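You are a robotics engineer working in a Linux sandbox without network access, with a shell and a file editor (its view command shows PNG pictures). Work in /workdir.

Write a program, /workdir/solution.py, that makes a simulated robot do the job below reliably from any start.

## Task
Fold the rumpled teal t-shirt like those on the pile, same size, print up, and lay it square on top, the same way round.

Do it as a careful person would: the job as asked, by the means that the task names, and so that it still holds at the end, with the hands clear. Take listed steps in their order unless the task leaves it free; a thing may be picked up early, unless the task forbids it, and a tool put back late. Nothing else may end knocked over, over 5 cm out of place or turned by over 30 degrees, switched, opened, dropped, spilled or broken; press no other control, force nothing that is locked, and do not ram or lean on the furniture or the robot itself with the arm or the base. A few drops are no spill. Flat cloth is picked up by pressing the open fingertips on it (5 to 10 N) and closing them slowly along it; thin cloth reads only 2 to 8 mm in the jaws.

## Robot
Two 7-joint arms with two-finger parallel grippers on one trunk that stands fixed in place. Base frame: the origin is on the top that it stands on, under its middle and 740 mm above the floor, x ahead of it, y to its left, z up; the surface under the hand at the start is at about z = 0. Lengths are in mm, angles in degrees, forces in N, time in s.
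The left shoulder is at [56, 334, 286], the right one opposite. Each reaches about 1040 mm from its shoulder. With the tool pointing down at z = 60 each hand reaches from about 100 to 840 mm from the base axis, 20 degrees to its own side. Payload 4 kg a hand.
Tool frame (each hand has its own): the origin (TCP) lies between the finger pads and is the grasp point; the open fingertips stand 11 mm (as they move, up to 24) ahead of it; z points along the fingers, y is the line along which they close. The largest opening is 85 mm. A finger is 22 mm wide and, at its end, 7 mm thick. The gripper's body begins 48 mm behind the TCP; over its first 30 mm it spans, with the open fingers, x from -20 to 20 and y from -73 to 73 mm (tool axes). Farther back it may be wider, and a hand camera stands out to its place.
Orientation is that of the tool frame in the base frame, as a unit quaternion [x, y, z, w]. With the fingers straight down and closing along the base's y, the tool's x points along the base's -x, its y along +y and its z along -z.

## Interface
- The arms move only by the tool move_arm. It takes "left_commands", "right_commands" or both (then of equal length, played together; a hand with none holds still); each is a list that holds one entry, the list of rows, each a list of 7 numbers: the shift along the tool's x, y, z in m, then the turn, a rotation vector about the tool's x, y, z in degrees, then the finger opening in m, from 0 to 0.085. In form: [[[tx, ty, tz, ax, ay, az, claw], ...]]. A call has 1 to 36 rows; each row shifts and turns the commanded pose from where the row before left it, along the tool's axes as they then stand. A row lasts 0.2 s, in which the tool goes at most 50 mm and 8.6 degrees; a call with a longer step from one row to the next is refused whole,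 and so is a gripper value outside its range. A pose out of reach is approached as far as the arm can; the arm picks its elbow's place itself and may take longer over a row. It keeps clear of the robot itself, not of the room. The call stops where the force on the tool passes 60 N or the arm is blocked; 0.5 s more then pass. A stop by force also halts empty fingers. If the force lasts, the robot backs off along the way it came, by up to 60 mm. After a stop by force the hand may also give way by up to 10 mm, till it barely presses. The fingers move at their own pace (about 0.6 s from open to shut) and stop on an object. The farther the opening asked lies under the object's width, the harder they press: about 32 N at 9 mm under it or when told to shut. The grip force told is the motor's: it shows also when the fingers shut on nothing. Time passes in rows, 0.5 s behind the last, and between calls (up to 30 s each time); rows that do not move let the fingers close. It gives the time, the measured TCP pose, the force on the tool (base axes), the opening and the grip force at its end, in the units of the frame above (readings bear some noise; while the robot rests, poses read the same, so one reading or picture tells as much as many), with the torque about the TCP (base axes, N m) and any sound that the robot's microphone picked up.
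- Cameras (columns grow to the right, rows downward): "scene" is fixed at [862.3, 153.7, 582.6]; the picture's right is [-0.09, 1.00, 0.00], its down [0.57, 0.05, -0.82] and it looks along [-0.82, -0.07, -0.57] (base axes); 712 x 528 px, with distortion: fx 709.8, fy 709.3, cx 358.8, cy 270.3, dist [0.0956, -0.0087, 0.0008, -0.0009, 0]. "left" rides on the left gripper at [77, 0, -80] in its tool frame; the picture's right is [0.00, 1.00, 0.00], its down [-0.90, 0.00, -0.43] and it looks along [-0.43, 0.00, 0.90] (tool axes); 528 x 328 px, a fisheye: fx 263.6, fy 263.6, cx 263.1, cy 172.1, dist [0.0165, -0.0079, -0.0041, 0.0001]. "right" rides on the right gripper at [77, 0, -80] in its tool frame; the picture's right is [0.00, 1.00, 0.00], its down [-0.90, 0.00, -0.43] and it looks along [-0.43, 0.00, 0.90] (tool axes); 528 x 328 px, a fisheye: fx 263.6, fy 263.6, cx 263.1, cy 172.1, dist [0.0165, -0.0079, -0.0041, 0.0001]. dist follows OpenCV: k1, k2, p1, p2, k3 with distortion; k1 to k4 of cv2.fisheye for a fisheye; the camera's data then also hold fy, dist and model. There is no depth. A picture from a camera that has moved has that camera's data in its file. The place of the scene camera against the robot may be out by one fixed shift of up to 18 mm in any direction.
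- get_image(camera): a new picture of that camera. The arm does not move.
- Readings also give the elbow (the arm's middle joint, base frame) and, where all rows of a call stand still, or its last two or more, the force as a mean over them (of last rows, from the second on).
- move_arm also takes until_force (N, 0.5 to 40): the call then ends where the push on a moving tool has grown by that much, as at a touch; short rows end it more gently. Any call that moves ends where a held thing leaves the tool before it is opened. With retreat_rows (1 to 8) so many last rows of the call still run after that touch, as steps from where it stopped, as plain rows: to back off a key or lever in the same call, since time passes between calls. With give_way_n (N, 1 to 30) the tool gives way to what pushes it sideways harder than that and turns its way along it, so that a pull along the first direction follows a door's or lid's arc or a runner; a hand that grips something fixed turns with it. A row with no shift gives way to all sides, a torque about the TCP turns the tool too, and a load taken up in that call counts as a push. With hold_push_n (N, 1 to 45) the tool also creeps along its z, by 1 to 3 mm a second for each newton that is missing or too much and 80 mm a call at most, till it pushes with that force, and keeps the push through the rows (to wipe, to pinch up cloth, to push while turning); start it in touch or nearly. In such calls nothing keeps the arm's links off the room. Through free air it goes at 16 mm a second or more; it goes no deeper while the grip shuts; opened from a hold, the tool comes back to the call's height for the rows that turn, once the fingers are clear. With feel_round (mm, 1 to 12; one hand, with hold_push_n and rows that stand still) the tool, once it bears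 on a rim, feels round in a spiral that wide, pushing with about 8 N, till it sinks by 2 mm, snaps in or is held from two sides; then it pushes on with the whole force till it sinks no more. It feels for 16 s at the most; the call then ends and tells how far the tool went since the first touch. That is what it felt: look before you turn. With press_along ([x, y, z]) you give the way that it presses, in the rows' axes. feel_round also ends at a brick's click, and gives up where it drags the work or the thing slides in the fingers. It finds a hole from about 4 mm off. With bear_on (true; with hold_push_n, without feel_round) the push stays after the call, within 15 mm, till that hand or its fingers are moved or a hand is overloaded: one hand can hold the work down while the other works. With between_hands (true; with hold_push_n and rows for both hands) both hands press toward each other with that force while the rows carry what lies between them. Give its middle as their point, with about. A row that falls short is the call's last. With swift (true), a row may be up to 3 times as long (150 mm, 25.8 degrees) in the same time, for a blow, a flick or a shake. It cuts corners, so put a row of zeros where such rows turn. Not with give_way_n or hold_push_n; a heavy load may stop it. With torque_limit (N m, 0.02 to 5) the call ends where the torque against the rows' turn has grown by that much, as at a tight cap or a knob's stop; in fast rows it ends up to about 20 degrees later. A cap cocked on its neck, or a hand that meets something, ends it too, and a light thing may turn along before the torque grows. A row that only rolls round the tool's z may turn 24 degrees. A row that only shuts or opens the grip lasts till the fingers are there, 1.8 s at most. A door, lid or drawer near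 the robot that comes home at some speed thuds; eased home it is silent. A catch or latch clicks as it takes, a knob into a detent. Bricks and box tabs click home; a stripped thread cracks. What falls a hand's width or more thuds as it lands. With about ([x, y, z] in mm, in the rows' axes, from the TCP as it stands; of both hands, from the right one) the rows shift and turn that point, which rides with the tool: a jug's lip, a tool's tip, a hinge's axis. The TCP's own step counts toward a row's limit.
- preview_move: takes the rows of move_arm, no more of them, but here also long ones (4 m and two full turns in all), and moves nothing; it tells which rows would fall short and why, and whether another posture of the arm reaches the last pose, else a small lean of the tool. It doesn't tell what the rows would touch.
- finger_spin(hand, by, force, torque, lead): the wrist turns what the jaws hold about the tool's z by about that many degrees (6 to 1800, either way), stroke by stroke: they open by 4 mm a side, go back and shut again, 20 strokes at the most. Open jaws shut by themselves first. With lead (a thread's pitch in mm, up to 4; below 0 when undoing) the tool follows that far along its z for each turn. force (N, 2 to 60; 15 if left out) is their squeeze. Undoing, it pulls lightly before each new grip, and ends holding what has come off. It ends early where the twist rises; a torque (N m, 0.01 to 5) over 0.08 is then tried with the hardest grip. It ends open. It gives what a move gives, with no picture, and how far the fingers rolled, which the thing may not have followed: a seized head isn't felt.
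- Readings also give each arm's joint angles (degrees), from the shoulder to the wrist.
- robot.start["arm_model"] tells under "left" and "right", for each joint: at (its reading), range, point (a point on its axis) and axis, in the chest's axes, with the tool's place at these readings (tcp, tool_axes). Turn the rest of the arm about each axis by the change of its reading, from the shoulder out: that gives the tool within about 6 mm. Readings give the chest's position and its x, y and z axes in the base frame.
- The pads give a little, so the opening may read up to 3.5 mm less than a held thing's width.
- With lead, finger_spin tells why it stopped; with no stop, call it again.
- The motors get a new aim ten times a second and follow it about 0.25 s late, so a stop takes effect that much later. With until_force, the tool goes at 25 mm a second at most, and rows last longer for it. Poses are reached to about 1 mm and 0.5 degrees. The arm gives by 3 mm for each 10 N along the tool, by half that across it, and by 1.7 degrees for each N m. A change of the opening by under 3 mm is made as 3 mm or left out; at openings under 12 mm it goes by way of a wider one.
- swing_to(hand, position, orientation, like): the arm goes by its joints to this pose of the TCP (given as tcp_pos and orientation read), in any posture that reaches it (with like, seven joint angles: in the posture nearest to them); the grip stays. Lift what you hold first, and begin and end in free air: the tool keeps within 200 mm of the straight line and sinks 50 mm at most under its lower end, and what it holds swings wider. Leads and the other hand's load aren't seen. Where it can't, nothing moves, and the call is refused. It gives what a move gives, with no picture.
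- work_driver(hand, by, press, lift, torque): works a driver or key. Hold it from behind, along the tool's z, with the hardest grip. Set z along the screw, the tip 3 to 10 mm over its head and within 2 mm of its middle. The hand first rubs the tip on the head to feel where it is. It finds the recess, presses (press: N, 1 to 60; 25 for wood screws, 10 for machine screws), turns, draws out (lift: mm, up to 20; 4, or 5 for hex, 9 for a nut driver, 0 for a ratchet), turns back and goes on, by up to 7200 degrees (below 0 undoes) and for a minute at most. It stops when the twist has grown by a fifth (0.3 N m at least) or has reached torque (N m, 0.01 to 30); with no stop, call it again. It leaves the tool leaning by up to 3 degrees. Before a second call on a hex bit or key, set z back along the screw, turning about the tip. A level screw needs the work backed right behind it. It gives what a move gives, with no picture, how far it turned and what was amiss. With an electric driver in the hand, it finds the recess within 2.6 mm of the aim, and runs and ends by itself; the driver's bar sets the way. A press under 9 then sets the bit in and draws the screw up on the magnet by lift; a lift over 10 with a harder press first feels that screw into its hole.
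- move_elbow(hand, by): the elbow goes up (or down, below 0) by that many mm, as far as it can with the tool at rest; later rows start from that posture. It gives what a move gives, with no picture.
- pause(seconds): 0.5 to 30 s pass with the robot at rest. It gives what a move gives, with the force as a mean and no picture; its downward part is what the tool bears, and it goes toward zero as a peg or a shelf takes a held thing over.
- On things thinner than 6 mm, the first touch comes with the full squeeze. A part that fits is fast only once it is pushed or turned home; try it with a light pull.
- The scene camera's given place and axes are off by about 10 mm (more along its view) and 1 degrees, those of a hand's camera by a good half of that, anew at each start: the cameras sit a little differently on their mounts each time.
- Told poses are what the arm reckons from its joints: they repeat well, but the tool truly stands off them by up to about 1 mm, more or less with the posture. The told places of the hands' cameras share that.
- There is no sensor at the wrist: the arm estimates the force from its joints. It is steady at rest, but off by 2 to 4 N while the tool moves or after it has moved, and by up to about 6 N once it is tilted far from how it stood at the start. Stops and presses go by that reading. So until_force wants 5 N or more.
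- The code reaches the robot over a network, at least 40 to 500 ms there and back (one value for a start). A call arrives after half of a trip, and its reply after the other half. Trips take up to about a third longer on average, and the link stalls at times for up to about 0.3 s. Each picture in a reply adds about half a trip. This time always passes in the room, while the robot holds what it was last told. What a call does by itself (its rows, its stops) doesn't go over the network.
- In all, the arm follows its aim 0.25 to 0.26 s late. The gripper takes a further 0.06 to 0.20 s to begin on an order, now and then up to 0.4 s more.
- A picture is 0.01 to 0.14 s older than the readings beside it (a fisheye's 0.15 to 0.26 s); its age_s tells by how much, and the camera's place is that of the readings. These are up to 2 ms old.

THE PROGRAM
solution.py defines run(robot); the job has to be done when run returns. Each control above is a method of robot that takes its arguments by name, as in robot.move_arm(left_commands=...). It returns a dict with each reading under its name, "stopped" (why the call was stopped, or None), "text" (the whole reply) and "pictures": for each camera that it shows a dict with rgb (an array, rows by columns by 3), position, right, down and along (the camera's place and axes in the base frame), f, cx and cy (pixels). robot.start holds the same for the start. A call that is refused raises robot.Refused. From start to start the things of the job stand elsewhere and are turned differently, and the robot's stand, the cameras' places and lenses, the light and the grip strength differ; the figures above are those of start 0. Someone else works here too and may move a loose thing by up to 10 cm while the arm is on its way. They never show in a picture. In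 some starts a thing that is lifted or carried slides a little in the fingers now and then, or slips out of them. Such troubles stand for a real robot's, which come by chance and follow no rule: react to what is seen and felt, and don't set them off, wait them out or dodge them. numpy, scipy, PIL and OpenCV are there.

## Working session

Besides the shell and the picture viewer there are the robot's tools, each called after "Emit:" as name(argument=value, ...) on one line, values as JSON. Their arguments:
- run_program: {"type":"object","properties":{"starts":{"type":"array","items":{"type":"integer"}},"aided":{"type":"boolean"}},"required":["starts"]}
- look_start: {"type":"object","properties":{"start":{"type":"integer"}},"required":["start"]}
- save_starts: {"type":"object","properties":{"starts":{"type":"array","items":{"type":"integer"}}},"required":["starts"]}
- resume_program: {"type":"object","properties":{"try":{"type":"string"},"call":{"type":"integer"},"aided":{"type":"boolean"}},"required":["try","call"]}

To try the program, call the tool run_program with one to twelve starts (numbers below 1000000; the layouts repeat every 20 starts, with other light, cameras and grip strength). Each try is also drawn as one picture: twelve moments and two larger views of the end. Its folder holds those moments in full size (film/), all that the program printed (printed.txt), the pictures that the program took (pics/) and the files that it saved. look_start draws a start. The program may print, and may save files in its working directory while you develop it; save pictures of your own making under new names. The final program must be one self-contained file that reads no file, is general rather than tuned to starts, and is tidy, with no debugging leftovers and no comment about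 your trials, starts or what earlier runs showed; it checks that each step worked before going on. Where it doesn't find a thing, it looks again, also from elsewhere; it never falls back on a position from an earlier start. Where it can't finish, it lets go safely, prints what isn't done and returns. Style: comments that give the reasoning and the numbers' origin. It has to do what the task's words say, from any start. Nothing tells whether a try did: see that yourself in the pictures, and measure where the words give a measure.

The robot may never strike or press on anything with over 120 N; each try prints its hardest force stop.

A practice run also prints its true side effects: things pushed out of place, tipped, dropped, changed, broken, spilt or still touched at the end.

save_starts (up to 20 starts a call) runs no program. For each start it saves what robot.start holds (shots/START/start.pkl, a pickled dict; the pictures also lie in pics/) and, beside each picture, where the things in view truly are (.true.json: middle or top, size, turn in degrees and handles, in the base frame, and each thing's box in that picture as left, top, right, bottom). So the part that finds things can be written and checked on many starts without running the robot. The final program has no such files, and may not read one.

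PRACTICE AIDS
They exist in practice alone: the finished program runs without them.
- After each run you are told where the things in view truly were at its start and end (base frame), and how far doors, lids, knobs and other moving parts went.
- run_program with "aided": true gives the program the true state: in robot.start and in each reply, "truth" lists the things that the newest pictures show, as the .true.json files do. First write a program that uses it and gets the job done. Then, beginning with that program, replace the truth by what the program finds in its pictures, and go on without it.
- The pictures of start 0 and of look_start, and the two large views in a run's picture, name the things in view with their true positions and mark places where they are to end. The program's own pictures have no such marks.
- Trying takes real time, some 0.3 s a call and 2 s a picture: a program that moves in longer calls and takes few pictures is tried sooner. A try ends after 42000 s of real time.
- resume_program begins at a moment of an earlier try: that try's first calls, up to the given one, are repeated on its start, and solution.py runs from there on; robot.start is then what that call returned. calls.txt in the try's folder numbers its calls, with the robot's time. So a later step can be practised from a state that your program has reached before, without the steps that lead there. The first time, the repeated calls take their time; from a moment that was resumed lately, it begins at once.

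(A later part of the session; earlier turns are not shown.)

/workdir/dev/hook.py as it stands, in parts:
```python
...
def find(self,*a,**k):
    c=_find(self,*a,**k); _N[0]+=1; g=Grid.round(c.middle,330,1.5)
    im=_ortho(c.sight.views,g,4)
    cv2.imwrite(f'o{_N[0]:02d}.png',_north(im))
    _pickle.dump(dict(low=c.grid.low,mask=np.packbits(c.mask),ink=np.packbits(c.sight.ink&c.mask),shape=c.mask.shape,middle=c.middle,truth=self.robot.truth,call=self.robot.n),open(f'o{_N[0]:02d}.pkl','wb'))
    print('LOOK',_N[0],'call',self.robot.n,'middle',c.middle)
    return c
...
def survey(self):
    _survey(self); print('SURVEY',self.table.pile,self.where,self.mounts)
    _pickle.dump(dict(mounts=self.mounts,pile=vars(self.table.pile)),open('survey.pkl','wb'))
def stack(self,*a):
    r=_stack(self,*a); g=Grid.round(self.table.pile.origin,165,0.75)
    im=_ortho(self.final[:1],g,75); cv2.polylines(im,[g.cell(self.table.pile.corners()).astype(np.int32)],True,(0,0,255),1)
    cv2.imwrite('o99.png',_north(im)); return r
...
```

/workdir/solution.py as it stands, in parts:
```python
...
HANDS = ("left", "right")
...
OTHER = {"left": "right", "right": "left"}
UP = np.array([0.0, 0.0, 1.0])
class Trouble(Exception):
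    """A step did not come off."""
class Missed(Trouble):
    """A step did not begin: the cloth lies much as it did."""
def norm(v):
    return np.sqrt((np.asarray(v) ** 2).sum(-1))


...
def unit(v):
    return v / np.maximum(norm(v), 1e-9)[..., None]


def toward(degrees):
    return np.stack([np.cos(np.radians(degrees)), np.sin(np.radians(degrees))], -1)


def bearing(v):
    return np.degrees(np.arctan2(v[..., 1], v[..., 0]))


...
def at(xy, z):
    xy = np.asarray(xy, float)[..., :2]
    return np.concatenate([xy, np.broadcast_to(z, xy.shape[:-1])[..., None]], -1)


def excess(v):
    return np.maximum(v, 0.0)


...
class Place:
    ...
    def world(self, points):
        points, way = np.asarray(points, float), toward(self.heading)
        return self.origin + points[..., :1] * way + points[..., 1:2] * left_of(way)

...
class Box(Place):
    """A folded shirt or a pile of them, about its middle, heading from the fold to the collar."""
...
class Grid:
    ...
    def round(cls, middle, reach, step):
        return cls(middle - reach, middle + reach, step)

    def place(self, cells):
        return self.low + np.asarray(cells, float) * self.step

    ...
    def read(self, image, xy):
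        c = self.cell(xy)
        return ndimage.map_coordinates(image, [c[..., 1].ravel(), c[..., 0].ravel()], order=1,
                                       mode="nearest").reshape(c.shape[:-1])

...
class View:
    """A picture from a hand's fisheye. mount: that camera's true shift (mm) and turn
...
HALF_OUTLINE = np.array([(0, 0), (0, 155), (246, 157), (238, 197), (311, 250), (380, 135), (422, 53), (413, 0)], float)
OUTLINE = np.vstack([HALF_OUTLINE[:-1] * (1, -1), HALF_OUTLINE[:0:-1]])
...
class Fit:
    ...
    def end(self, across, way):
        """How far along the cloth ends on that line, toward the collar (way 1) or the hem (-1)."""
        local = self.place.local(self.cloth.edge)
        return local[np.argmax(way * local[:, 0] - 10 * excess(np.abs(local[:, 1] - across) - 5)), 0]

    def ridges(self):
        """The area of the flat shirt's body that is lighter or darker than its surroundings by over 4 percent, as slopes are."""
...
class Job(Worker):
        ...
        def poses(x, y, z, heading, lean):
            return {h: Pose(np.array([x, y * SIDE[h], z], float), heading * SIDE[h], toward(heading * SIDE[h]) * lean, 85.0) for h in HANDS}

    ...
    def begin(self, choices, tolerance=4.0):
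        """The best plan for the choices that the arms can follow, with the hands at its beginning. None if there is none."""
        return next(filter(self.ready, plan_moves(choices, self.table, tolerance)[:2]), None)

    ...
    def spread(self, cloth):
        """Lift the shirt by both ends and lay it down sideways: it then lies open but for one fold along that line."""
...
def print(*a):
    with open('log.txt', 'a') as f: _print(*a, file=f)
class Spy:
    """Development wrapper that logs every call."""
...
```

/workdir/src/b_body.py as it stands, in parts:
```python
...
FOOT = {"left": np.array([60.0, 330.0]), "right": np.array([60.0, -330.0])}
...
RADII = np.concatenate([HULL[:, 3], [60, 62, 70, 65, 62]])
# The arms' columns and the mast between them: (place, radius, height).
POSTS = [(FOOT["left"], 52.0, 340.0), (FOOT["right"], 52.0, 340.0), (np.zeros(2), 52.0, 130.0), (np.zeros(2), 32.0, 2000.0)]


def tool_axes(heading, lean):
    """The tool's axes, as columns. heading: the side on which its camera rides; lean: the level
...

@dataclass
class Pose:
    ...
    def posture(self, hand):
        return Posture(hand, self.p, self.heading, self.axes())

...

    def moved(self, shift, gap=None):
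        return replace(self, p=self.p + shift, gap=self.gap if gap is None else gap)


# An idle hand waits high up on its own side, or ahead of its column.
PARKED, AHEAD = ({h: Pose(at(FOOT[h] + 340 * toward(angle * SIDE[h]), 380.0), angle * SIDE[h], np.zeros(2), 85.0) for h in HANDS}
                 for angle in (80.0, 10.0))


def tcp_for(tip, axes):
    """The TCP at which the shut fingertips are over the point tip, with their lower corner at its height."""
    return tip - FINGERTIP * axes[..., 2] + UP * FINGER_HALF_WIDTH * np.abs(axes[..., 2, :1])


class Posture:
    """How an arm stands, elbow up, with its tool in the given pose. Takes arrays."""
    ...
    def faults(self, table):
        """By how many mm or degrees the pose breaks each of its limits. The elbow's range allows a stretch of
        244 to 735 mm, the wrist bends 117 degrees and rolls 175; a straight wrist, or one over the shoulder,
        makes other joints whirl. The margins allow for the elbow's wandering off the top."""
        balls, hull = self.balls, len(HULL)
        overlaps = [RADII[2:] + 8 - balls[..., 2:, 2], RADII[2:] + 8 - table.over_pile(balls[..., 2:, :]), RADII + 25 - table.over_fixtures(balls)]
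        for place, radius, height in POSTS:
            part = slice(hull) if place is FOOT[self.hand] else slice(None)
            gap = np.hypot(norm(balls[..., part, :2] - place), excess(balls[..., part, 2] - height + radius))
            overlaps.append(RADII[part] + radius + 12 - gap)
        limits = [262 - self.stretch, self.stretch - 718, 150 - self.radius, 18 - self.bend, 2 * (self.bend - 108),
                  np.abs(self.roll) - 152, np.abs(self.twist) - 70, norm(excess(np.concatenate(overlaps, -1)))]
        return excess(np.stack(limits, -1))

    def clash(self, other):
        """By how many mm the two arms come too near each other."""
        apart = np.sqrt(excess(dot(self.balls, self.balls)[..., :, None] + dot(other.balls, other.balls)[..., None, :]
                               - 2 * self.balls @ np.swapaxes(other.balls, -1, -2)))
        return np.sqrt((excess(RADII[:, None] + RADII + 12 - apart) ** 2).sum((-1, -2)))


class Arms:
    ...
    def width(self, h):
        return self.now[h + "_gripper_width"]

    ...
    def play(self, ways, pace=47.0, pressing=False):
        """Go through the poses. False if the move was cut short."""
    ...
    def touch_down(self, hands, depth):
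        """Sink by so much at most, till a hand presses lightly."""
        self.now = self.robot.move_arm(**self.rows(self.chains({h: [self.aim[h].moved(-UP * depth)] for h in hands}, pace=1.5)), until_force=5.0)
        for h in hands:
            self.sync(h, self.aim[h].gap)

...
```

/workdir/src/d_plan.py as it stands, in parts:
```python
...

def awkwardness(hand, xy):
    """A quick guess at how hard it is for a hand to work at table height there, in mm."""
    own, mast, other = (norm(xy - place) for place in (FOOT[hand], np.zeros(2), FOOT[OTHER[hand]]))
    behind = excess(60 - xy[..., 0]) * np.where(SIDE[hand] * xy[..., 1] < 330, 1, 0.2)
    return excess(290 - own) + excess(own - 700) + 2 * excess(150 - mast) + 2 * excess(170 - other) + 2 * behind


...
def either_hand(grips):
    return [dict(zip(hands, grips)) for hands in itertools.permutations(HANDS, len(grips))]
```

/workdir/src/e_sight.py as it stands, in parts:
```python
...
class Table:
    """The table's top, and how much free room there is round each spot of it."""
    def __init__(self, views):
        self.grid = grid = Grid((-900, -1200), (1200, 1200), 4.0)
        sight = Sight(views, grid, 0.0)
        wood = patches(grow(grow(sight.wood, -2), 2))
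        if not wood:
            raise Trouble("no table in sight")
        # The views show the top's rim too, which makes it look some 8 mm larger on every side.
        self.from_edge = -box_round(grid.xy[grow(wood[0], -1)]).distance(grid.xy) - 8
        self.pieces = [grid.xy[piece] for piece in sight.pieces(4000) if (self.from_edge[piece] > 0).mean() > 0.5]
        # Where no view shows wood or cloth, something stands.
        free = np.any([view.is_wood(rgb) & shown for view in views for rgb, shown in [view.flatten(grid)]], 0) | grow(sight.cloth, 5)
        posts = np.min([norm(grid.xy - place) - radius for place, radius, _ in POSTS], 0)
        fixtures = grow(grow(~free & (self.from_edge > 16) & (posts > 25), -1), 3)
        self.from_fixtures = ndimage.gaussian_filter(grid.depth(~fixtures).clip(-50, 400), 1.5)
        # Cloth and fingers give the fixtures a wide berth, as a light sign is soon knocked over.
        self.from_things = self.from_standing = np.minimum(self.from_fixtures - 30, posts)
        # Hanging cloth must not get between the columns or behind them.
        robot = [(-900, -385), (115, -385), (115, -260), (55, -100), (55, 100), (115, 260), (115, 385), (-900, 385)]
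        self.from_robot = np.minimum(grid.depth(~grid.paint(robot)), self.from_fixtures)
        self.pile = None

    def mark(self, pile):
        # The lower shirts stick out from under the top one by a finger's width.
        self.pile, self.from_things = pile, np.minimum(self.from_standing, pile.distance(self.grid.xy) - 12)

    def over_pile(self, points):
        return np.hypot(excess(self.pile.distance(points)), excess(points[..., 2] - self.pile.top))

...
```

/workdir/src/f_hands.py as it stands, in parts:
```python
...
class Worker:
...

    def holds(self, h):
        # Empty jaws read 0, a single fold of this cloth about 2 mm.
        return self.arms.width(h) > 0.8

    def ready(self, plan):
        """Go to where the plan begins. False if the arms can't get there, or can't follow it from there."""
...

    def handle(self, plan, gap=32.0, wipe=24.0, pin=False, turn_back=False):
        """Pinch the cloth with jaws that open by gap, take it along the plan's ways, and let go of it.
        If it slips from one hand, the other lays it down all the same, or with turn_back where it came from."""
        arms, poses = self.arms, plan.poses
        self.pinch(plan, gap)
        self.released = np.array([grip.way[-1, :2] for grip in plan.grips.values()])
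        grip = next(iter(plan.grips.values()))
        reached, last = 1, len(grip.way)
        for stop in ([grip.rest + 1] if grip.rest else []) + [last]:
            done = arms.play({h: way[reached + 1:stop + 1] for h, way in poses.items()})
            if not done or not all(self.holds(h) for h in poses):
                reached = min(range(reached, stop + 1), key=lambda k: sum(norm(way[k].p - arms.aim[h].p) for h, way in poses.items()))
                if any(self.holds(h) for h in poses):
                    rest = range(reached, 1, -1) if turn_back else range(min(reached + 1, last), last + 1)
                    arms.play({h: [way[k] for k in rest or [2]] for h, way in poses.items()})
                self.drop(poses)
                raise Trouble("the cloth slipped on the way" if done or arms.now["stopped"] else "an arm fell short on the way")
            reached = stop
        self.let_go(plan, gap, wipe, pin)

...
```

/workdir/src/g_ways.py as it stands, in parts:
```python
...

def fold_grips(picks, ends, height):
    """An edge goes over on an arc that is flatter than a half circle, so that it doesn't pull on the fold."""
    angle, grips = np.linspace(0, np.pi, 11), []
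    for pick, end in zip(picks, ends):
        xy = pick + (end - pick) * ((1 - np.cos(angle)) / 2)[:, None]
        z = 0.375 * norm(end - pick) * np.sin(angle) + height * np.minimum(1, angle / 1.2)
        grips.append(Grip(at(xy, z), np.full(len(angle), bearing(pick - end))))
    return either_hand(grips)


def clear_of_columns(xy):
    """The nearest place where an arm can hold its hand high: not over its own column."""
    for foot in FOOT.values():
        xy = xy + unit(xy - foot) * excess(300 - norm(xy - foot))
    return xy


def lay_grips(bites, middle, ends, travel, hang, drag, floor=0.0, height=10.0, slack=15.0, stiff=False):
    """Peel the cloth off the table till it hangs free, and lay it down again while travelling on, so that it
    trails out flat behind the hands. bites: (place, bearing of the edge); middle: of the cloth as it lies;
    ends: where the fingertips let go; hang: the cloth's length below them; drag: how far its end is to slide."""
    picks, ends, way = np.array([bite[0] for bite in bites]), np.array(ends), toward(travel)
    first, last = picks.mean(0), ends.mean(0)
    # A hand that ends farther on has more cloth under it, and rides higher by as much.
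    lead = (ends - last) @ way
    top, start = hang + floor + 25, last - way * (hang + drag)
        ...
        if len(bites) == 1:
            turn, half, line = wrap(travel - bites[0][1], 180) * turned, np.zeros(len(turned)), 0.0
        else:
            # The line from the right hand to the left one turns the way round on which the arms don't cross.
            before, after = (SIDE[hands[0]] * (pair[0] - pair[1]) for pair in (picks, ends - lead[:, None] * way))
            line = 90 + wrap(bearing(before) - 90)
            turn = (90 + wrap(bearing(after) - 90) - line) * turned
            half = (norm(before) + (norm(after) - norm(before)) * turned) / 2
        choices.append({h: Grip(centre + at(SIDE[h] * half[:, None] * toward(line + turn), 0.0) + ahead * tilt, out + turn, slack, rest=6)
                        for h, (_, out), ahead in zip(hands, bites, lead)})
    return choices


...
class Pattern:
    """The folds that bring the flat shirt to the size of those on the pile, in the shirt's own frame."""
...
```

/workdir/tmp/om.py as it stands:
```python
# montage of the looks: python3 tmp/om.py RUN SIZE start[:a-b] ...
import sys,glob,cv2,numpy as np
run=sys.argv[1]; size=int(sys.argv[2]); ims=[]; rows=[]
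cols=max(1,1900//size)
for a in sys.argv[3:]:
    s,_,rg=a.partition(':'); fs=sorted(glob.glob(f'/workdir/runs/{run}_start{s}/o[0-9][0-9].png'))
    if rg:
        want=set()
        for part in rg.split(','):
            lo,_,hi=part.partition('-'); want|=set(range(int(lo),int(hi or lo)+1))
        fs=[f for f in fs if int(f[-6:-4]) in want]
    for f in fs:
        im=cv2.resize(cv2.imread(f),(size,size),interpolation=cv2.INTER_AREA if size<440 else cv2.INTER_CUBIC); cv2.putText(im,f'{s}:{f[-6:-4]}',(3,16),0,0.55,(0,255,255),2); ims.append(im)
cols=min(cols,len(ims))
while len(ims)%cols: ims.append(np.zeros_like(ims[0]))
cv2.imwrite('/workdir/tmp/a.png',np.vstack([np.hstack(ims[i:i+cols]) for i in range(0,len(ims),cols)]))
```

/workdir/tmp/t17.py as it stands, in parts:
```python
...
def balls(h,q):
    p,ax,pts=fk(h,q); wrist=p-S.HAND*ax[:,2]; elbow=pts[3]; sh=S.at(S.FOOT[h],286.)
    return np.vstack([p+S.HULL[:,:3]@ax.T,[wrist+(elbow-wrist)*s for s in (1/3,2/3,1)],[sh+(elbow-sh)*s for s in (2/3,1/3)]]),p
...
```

```bash
cd /workdir; cp -r src tmp/src_015; python3 - <<'E'
import re
def sub(f,a,b):
    t=open(f).read(); assert t.count(a)==1,(f,a,t.count(a)); open(f,'w').write(t.replace(a,b))
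f='src/b_body.py'
sub(f,'''# The arms' columns and the mast between them: (place, radius, height).
POSTS = [(FOOT["left"], 52.0, 340.0), (FOOT["right"], 52.0, 340.0), (np.zeros(2), 52.0, 130.0), (np.zeros(2), 32.0, 2000.0)]
''','''# The arms' columns and the mast between them: (place, radius, height, the berth that the robot keeps from it).
POSTS = [(FOOT["left"], 52.0, 340.0, 30.0), (FOOT["right"], 52.0, 340.0, 30.0), (np.zeros(2), 52.0, 130.0, 6.0), (np.zeros(2), 32.0, 2000.0, 10.0)]
''')
sub(f,'''def tcp_for(tip, axes):''','''def setback(gap):
    """By how much the fingertips draw back as the jaws open: they swing on links of 57 mm."""
    return 56.9 - np.sqrt(57.15 ** 2 - (gap / 2 - 5.4) ** 2)


def tcp_for(tip, axes):''')
sub(f,'''RADII[2:] + 8 - table.over_pile(balls[..., 2:, :]), RADII''','''RADII + 12 - table.over_pile(balls), RADII''')
sub(f,'for place, radius, height in POSTS:','for place, radius, height, berth in POSTS:')
sub(f,'RADII[part] + radius + 12 - gap','RADII[part] + radius + berth - gap')
sub(f,'''    def moved(self, shift, gap=None):
        return replace(self, p=self.p + shift, gap=self.gap if gap is None else gap)
''','''    def moved(self, shift, gap=None):
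        return replace(self, p=self.p + shift, gap=self.gap if gap is None else gap)

    def opened(self, gap, toward_moving):
        """These shut jaws opened so that one fingertip stays in its place, and the other goes off in about that direction."""
        axes = self.axes()
        line = at(unit(axes[:2, 1]) * np.sign(axes[:2, 1] @ toward_moving[:2]), 0.0)
        return self.moved(line * gap / 2 + axes[:, 2] * setback(gap), gap)
''')
sub('src/e_sight.py','for place, radius, _ in POSTS','for place, radius, *_ in POSTS')
f='src/d_plan.py'
t=open(f).read(); i=t.index('@dataclass'); j=t.index('def awkwardness')
t=t[:i]+'''# The hands come from this far above the cloth and leave to as far above it: a swing may sink by 50 mm.
HOVER = 160.0
# A tool's lean and twist are chosen at this many points: over the pinch, at it, on the way, at the release, over it.
KNOTS = 7


@dataclass
class Grip:
    """What one pair of fingertips is to do with the cloth."""
    way: np.ndarray      # their path, from the pinch to the release
    out: np.ndarray      # at each point of it, the bearing in which the held edge faces
    slack: float = 10.0  # by how many degrees the jaws may sit askew on that edge
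    rest: int = 0        # the point at which hanging cloth is given time to stop swinging, if any
    gap: float = 32.0    # how far the jaws open; with 0 the fingertips only press on the cloth
    wipe: float = 24.0   # how far they stroke on after the release
    cant: float = 0.0    # degrees by which the outer fingertip stands lower than the inner one at the pinch

    def onward(self):
        return at(unit((self.way[-1] - self.way[-2])[:2]), 0.0)

    def stations(self):
        """All that the middle of the jaws passes: over the pinch, open at it, the way, the end of the wipe, over that."""
        opened = self.way[0] + at(toward(self.out[0]), 0.0) * self.gap / 2
        wiped = self.way[-1] + self.onward() * (self.gap / 2 + self.wipe)
        return np.vstack([opened + UP * HOVER, opened, self.way, wiped, wiped + UP * HOVER])


class Plan:
    """How the hands lean and twist along their ways so that they keep all limits and are otherwise as
    upright and as square to the cloth as may be. turns: quarter turns from each edge's bearing to the camera."""

    def __init__(self, grips, turns, table):
        self.grips, self.turns, self.table = grips, turns, table
        count = len(next(iter(grips.values())).way)
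        places = np.concatenate([[0, 1], np.linspace(1, KNOTS - 2, count), [KNOTS - 2, KNOTS - 1]])
        self.spread = excess(1 - np.abs(places[:, None] - np.arange(KNOTS)))
        size = len(grips) * KNOTS * 3
        probes = np.vstack([np.zeros(size), 0.05 * np.eye(size)])

        def slopes(x):
            r = self.misfits(x + probes)[0]
            return (r[1:] - r[0]).T / 0.05

        fit = optimize.least_squares(lambda x: self.misfits(x[None])[0][0], np.zeros(size), slopes,
                                     x_scale=10.0, ftol=0.004, max_nfev=45)
        self.cost, self.fault = fit.cost, float(self.misfits(fit.x[None])[1].max())
        # The shut jaws' poses at all stations, and at those of the way alone.
        self.poses = {h: [Pose(*pose, 0.0) for pose in zip(p[0], heading[0], lean[0])]
                      for h, _, _, p, heading, lean, _ in self.tools(fit.x[None])}
        self.ways = {h: poses[2:-2] for h, poses in self.poses.items()}

    def tools(self, x):
        for h, knots in zip(self.grips, np.moveaxis(x.reshape(len(x), -1, KNOTS, 3), 1, 0)):
            grip, values = self.grips[h], self.spread @ knots
            heading = np.pad(grip.out, 2, "edge") + 90 * self.turns[h] + values[..., 0]
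            lean = values[..., 1:] - self.spread[:, :2].sum(1)[:, None] * toward(grip.out[0]) * grip.cant
            axes = tool_axes(heading, lean)
            yield h, grip, knots, tcp_for(grip.stations(), axes), heading, lean, axes

    def misfits(self, x):
        wishes, faults, postures = [], [], []
        for h, grip, knots, p, heading, lean, axes in self.tools(x):
            postures.append(Posture(h, p, heading, axes))
            faults.append(postures[-1].faults(self.table).reshape(len(x), -1))
            # Both fingertips must reach the cloth at the pinch; a lean about the line between them does no harm up to 30 degrees.
            line = axes[:, 1, :, 1]
            cant = np.degrees(line[:, 2]) * np.sign(line[:, :2] @ toward(grip.out[0])) + grip.cant
            cant, nod = cant if grip.gap else cant / 7, np.degrees(axes[:, 1, 2, 0])
            faults.append(excess(np.stack([3 * (np.abs(cant) - 4), 2 * (np.abs(nod) - 30), np.abs(knots[:, 1, 0]) - 2.5 * grip.slack,
                                           norm(knots[:, -2, 1:]) - 55], -1)))
            wishes += [knots[..., 0] / [60, grip.slack, 45, 45, 45, 2 * grip.slack, 60], cant[:, None] / 3,
                       (knots[..., 1:] / np.array([50, 20, 50, 50, 50, 22, 50])[:, None]).reshape(len(x), -1),
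                       np.diff(knots, axis=1).reshape(len(x), -1) / 30]
        if len(postures) == 1:
            postures.append(PARKED[OTHER[h]].posture(OTHER[h]))
        faults.append(postures[0].clash(postures[1]))
        faults = np.concatenate(faults, -1)
        return np.concatenate([faults / 2, *wishes], -1), faults


'''+t[j:]
open(f,'w').write(t)

f='src/f_hands.py'
t=open(f).read(); i=t.index('    def handle(')
t=t[:i]+'''    def handle(self, plan, pin=False, turn_back=False, least=0.8):
        """Pinch the cloth, take it along the plan's ways, and let go of it. least: what the jaws must then read;
        empty they read 0, with a single fold of this cloth about 2 mm. If it slips from one hand,
        the other lays it down all the same, or with turn_back where it came from."""
        arms, ways = self.arms, plan.ways
        self.pinch(plan, least)
        self.released = np.array([grip.way[-1, :2] for grip in plan.grips.values()])
        grip = next(iter(plan.grips.values()))
        reached, last = 0, len(grip.way) - 1
        for stop in ([grip.rest] if grip.rest else []) + [last]:
            done = arms.play({h: way[reached + 1:stop + 1] for h, way in ways.items()})
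            if not done or min(map(arms.width, ways)) < 0.8:
                reached = min(range(reached, stop + 1), key=lambda k: sum(norm(way[k].p - arms.aim[h].p) for h, way in ways.items()))
                if max(map(arms.width, ways)) > 0.8:
                    rest = range(reached, 0, -1) if turn_back else range(min(reached + 1, last), last + 1)
                    arms.play({h: [way[k] for k in rest or [1]] for h, way in ways.items()})
                self.drop(ways)
                raise Trouble("the cloth slipped on the way" if done or arms.now["stopped"] else "an arm fell short on the way")
            reached = stop
        self.let_go(plan, pin)

    def drop(self, hands):
        """Open the jaws where they are, and rise."""
        aim = self.arms.aim
        self.arms.play({h: [aim[h].moved(0, 40.0), aim[h].moved(UP * excess(HOVER + 25 - aim[h].p[2]), 40.0)] for h in hands})

    def come_down(self, plan, ways):
        """Sink to 45 mm over the first of these poses, and then go through them, pressing on what is there."""
        if not (self.arms.play({h: [plan.poses[h][0].moved(0, way[0].gap), way[0].moved(UP * 45)] for h, way in ways.items()})
                and self.arms.play({h: [way[0].moved(UP * 10), *way] for h, way in ways.items()}, pressing=True)):
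            self.drop(ways)
            raise Missed("a hand did not get down to the cloth")

    def pinch(self, plan, least):
        # The inner finger stays where it is put down and pins the cloth, while the outer one sweeps the edge up to it.
        # Aiming 1 mm into the table presses with 5 to 8 N, as the arm gives by 3 mm for 10 N.
        depth, ways = 0.6 + 0.6 * min(self.misses, 2), {}
        for h, grip in plan.grips.items():
            gaps = grip.gap * np.array([1, 1, 0.8, 0.6, 0.4, 0.2, 0, 0, 0])
            ways[h] = [plan.ways[h][0].opened(gap, toward(grip.out[0])).moved(UP * (np.sin(np.radians(grip.cant)) * gap / 2 - depth)) for gap in gaps]
        self.misses += 1
        self.come_down(plan, ways)
        if min(map(self.arms.width, ways)) < least:
            self.drop(ways)
            raise Missed("a pinch came up short")
        self.misses = 0

    def let_go(self, plan, pin):
        """Open with the trailing finger at rest, so that the held edge unrolls forward, stroke it flat, and rise.
        With pin, that finger first comes down on the cloth and keeps it from springing back."""
        arms, ways = self.arms, {}
        if pin:
            arms.touch_down(plan.ways, 16.0)
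        for h, grip in plan.grips.items():
            on = grip.onward()
            opening = [arms.aim[h].opened(gap, on).moved(-on * lag) for gap, lag in [(12.0, 3), (grip.gap * 0.7, 2), (grip.gap, 0)]]
            stroke = [plan.ways[h][-1].opened(grip.gap, on).moved(on * s + UP * z) for s, z in [(0, 0), (grip.wipe, 0), (grip.wipe, 35)]]
            ways[h] = opening + stroke + [plan.poses[h][-1].moved(0, grip.gap)]
        if not arms.play(ways):
            self.drop(ways)

    def rub(self, plan):
        """Press the shut fingertips on the cloth, slide them along their ways, and rise."""
        self.come_down(plan, {h: [way[0]] * 2 for h, way in plan.ways.items()})
        self.arms.play({h: way[1:] + way[-1:] * 2 for h, way in plan.ways.items()}, pace=10.0, pressing=True)
        if not self.arms.play({h: [self.arms.aim[h].moved(UP * 30), poses[-1]] for h, poses in plan.poses.items()}):
            self.drop(plan.ways)
'''
t=t.replace('''    def holds(self, h):
        # Empty jaws read 0, a single fold of this cloth about 2 mm.
        return self.arms.width(h) > 0.8

''','')
open(f,'w').write(t)

f='src/g_ways.py'
sub(f,'def fold_grips(picks, ends, height):','def fold_grips(picks, ends, height, **how):')
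sub(f,'np.full(len(angle), bearing(pick - end))))','np.full(len(angle), bearing(pick - end)), **how))')
sub(f,'slack=15.0, stiff=False):','slack=15.0, stiff=False, **how):')
sub(f,'out + turn, slack, rest=6)','out + turn, slack, rest=6, **how)')
sub(f,'''def clear_of_columns(xy):''','''def rub_grips(starts, ends, heights):
    """Shut fingertips slide in straight lines. How deep they aim sets how hard they press."""
    out = np.full(5, bearing(starts[0] - starts[1]))
    return either_hand([Grip(at(np.linspace(start, end, 5), z), out + 90, 45.0, gap=0.0, wipe=0.0) for start, end, z in zip(starts, ends, heights)])


def clear_of_columns(xy):''')
E
cat > dev/common.py <<'E'
import glob as _glob, os as _os, json as _json2
def _pic(f):
    p=_json2.load(open(f[:-4]+'.json')); p={k:(np.array(v) if isinstance(v,list) else v) for k,v in p.items()}
    p['rgb']=cv2.imread(f)[...,::-1].copy(); return p
def restore(job,d):
    d='/workdir/runs/'+d; sv=_pickle.load(open(d+'/survey.pkl','rb'))
    for h in HANDS: job.mounts[h][:]=sv['mounts'][h]
    fs=[f for f in sorted(_glob.glob(d+'/pics/*.png'),key=lambda f:int(_os.path.basename(f).split('_')[0])) if 'scene' not in f and '000_' not in f][:10]
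    job.table=Table([View(f.split('_')[-1][:-4],_pic(f),job.mounts[f.split('_')[-1][:-4]]) for f in fs]); job.table.mark(Box(**sv['pile'])); job.pattern=Pattern(job.table.pile); job.sites={}
    _pickle.dump(sv,open('survey.pkl','wb'))
def report(job):
    cloth=job.find(); fit=cloth.fit(OUTLINE)[0]
    print('fit',round(fit.score),fit.place,'stray',fit.stray,'missing',fit.missing,'ridges',fit.ridges(),'hem',[round(fit.end(a,-1)) for a in (120,0,-120)],'top',[round(fit.end(a,1)-np.interp(abs(a),HALF_OUTLINE[:3:-1,1],HALF_OUTLINE[:3:-1,0])) for a in (180,120,60,0,-60,-120,-180)])
    return fit
E
cat > dev/x1.py <<'E'
def run(robot):
  try:
    job=Job(Spy(robot)); restore(job,'015_start1'); job.where=np.array([300.,120.])
    fit=report(job)
    for across in (115,-115):
        top=np.interp(abs(across),HALF_OUTLINE[:3:-1,1],HALF_OUTLINE[:3:-1,0]); edge=fit.end(across,1); hem=fit.end(across,-1)
        a=fit.place.world([(edge-18,across),(150,across)]); b=fit.place.world([(hem+top-18+10,across),(150,across)])
        plan=job.begin(rub_grips(a,b,(-0.5,-3.0)),6.0); print('rub',across,edge,hem,plan and (plan.cost,plan.fault))
        if plan: job.rub(plan); fit=report(job)
  except Exception: print(_tb.format_exc()); raise
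E
cat tmp/mk.sh; cat dev/hook.py dev/common.py dev/x1.py > tmp/h.py; bash tmp/mk.sh tmp/h.py; python3 -c "import ast;ast.parse(open('/workdir/solution.py').read())"; grep LOOK runs/015_start1/log.txt | sed -n 8p
```

```text
cat src/[a-y]_*.py src/dev.py "$@" > solution.py; date
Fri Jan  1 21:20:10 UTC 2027
LOOK 8 call 162 middle [281.4 123. ]
```

Emit:
resume_program(try="015_start1", call=162, aided=true)

```text
start 1: the program ran to its end; ended at 743 s after 44 calls; force stops 0; side effects: none; picture: runs/016_start1/film.png
truly, at the start (base frame, mm): toddler t-shirt middle [292.0, 15.0, 26.0], its own corners (two of the hem, then the upper outer ends) [[279.0, 29.0, 1.0], [283.0, -38.0, 1.0], [287.0, -80.0, 5.0], [267.0, 110.0, 1.0]], the middle of its top edge [240.0, -88.0, 1.0], 24% lying open; folded toddler t-shirt middle [536.0, 292.0, 52.0], turned 37.0 degrees; folded toddler t-shirt middle [535.0, 305.0, 31.0], turned 38.0 degrees; folded toddler t-shirt middle [536.0, 298.0, 10.0], turned 36.0 degrees; size sign middle [332.0, 686.0, 45.0], turned 45.0 degrees
truly, at the end (base frame, mm): toddler t-shirt middle [269.0, 113.0, 4.0], its own corners (two of the hem, then the upper outer ends) [[339.0, 374.0, 2.0], [538.0, 135.0, 13.0], [342.0, -142.0, 9.0], [36.0, 218.0, 11.0]], the middle of its top edge [137.0, 9.0, 5.0], 94% lying open
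```

```bash
cd /workdir; export OMP_NUM_THREADS=1; grep -v 'swing_to\|image\|preview' runs/016_start1/log.txt | sed -E 's/ q\[[^]]*\]//g; s/([0-9]\.[0-9])[0-9]+/\1/g' | cut -c1-220; python3 tmp/om.py 016 620 1
```

```text
  #3 move_arm t=617.4 real=1553 | l [302,325,495] F[-2,0,0] w85.2/0 | r [287,-84,493] F[2,2,-1] w85.2/0
  #8 move_arm t=631.8 real=1562 | l [271,236,467] F[-1,0,0] w85.2/0 | r [254,-13,460] F[1,0,-1] w85.2/0
LOOK 1 call 10 middle [281.5 123.2]
fit 1133 Place(origin=array([436.3, 253.7]), heading=219.5) stray 0.0 missing 4792.0 ridges 14728.0 hem [5, 3, -6] top [4, -7, -24, -38, -37, -22, -5]
rub 115 382.0 5.1 (0.0, 0.0)
  #14 move_arm t=643.8 real=1572 | l [394,70,66] F[-1,0,0] w0.0/24 | r [229,-67,68] F[0,1,1] w0.0/35
  #15 move_arm t=645.4 real=1578 | l [395,69,26] F[-1,2,10] w0.0/23 | r [229,-65,27] F[1,0,6] w0.0/36
  #16 move_arm t=647.6 real=1597 | l [395,69,26] F[-2,2,10] w0.0/23 | r [214,-78,27] F[3,3,6] w0.0/35
  #17 move_arm t=649.4 real=1607 | l [393,70,182] F[-1,1,0] w0.0/24 | r [211,-81,185] F[1,1,0] w0.0/35
  #20 move_arm t=663.0 real=1616 | l [284,328,495] F[0,0,0] w84.9/0 | r [270,-81,492] F[0,0,-2] w84.9/0
  #25 move_arm t=677.5 real=1625 | l [251,241,466] F[0,2,-2] w84.9/0 | r [237,-12,459] F[2,-1,-1] w84.9/0
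LOOK 2 call 27 middle [279.7 120.3]
fit 1205 Place(origin=array([436. , 250.9]), heading=219.1) stray 0.0 missing 3840.0 ridges 13972.0 hem [3, 0, -7] top [10, 3, -15, -33, -34, -21, -5]
rub -115 368.7 -6.5 (0.5, 0.0)
  #31 move_arm t=701.0 real=1642 | l [91,114,69] F[-1,0,0] w0.0/35 | r [251,245,67] F[2,-1,0] w0.0/35
  #32 move_arm t=702.5 real=1647 | l [91,114,27] F[2,2,8] w0.0/36 | r [250,247,28] F[1,-1,9] w0.0/36
  #33 move_arm t=704.8 real=1665 | l [74,100,26] F[1,4,10] w0.0/36 | r [250,247,28] F[0,0,9] w0.0/35
  #34 move_arm t=706.6 real=1676 | l [73,100,184] F[-3,0,1] w0.0/35 | r [248,244,182] F[2,0,0] w0.0/35
  #37 move_arm t=726.9 real=1690 | l [283,326,496] F[-1,0,0] w84.9/0 | r [268,-84,492] F[2,2,-2] w85.2/0
  #42 move_arm t=741.7 real=1700 | l [250,239,466] F[-2,2,0] w84.9/0 | r [236,-15,459] F[1,1,-1] w85.2/0
LOOK 3 call 44 middle [276.4 119.6]
fit 1251 Place(origin=array([433. , 252.4]), heading=220.0) stray 0.0 missing 2392.0 ridges 14568.0 hem [3, 0, -9] top [10, 1, -15, -29, -23, -11, 3]
```

View /workdir/tmp/a.png

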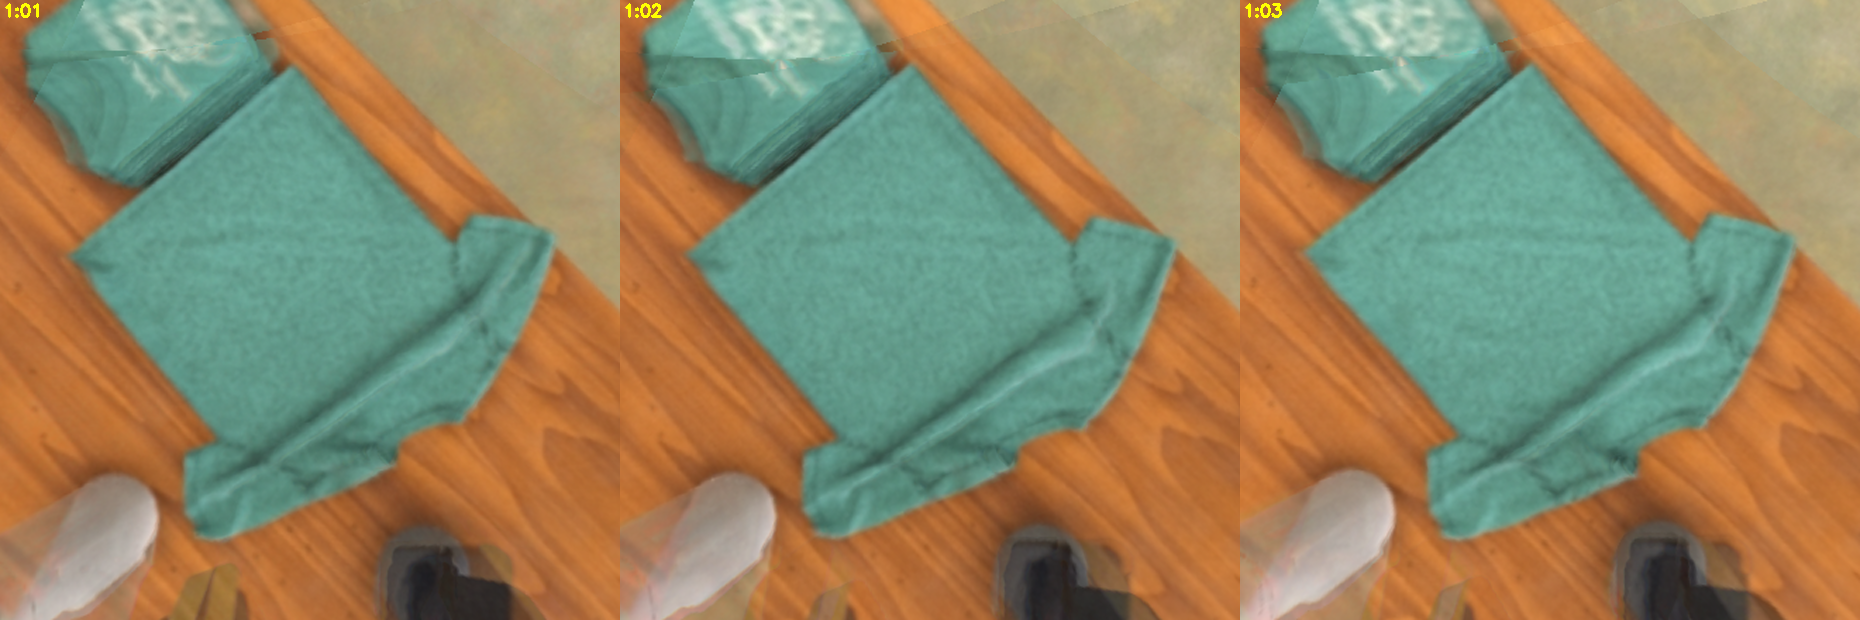

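```bash
cd /workdir; cat > dev/x1.py <<'E'
def run(robot):
  try:
    job=Job(Spy(robot)); restore(job,'015_start1'); job.where=np.array([300.,120.])
    fit=report(job)
    for across in (60,-60,-150):
        top=np.interp(abs(across),HALF_OUTLINE[:3:-1,1],HALF_OUTLINE[:3:-1,0]); edge=fit.end(across,1); hem=fit.end(across,-1) if abs(across)<140 else 0
        a=fit.place.world([(edge-20,across),(150,across*0.8)]); b=fit.place.world([(hem+top-20+25,across),(150,across*0.8)])
        plan=job.begin(rub_grips(a,b,(-0.5,-4.0)),8.0); print('rub',across,edge,hem,plan and (plan.cost,plan.fault))
        if plan: job.rub(plan); fit=report(job)
  except Exception: print(_tb.format_exc()); raise
E
cat dev/hook.py dev/common.py dev/x1.py > tmp/h.py; bash tmp/mk.sh tmp/h.py
cat > tmp/xl.sh <<'E'
grep -v 'swing_to t\|image\|preview\|^LOOK\|w8[45]\.[0-9]/0 .*w8[45]' /workdir/runs/$1_start$2/log.txt | sed -E 's/ q\[[^]]*\]//g; s/ real=[0-9]+//; s/([0-9]\.[0-9])[0-9]+/\1/g; s/Place\(origin=array\(//' | cut -c1-${W:-200}
E
```

```text
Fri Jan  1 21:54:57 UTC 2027
```

Emit:
resume_program(try="015_start1", call=162, aided=true)

```text
start 1: the program ran to its end; ended at 799 s after 66 calls; force stops 0; side effects: none; picture: runs/017_start1/film.png
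truly, at the start (base frame, mm): toddler t-shirt middle [292.0, 15.0, 26.0], its own corners (two of the hem, then the upper outer ends) [[279.0, 29.0, 1.0], [283.0, -38.0, 1.0], [287.0, -80.0, 5.0], [267.0, 110.0, 1.0]], the middle of its top edge [240.0, -88.0, 1.0], 24% lying open; folded toddler t-shirt middle [536.0, 292.0, 52.0], turned 37.0 degrees; folded toddler t-shirt middle [535.0, 305.0, 31.0], turned 38.0 degrees; folded toddler t-shirt middle [536.0, 298.0, 10.0], turned 36.0 degrees; size sign middle [332.0, 686.0, 45.0], turned 45.0 degrees
truly, at the end (base frame, mm): toddler t-shirt middle [265.0, 108.0, 3.0], its own corners (two of the hem, then the upper outer ends) [[331.0, 370.0, 2.0], [535.0, 136.0, 13.0], [337.0, -142.0, 9.0], [26.0, 204.0, 8.0]], the middle of its top edge [121.0, -11.0, 2.0], 95% lying open
```

```bash
cd /workdir; export OMP_NUM_THREADS=1; bash tmp/xl.sh 017 1; python3 tmp/om.py 017 470 1
```

```text
fit 1138 [436.3, 253.6]), heading=219.5) stray 0.0 missing 4740.0 ridges 14904.0 hem [5, 3, -5] top [3, -7, -23, -39, -37, -22, -5]
rub 60 394.9 4.3 (0.0, 0.0)
  #14 move_arm t=649.2 | l [350,121,65] F[0,2,1] w0.0/35 | r [186,-30,69] F[2,0,0] w0.0/35
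  #15 move_arm t=650.8 | l [352,120,26] F[-2,1,15] w0.0/35 | r [185,-30,27] F[0,-1,7] w0.0/35
  #16 move_arm t=653.8 | l [351,120,26] F[-2,0,14] w0.0/36 | r [147,-60,27] F[4,3,6] w0.0/35
  #17 move_arm t=655.6 | l [352,121,180] F[0,0,0] w0.0/35 | r [145,-63,185] F[2,0,-2] w0.0/36
fit 1266 [434.6, 249.2]), heading=219.0) stray 0.0 missing 1768.0 ridges 8188.0 hem [1, -2, -7] top [10, 6, 4, -16, -28, -16, -2]
   REFUSED swing_to it found no way there; nothing moved
   REFUSED swing_to it found no way there; nothing moved
rub -60 390.5 -2.9 (0.2, 0.0)
  #34 move_arm t=708.2 | l [108,60,69] F[0,0,2] w0.0/36 | r [288,191,65] F[2,1,0] w0.0/35
  #35 move_arm t=709.8 | l [109,60,27] F[-1,0,7] w0.0/35 | r [289,193,27] F[1,-1,11] w0.0/35
  #36 move_arm t=712.8 | l [76,31,27] F[3,3,8] w0.0/35 | r [291,192,27] F[0,-2,10] w0.0/36
  #37 move_arm t=714.6 | l [74,32,186] F[2,1,0] w0.0/35 | r [289,190,181] F[1,0,0] w0.0/36
fit 1316 [431.6, 251. ]), heading=220.2) stray 0.0 missing 304.0 ridges 7092.0 hem [1, -3, -6] top [10, 3, -2, -10, -8, -4, 3]
rub -150 373.4 0 (1.0, 0.0)
  #51 move_arm t=764.5 | l [246,247,66] F[0,2,1] w0.0/33 | r [71,136,71] F[1,0,2] w0.0/35
  #52 move_arm t=766.1 | l [244,246,27] F[-2,0,16] w0.0/33 | r [70,139,28] F[2,0,8] w0.0/35
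  #53 move_arm t=768.3 | l [243,241,26] F[-3,0,17] w0.0/34 | r [54,124,28] F[4,2,8] w0.0/35
  #54 move_arm t=770.2 | l [242,243,181] F[-1,-1,1] w0.0/33 | r [53,122,185] F[2,0,0] w0.0/35
fit 1224 [429.1, 250.9]), heading=220.6) stray 96.0 missing 400.0 ridges 6420.0 hem [1, -5, -7] top [10, 2, -5, -11, -8, 2, 16]
```

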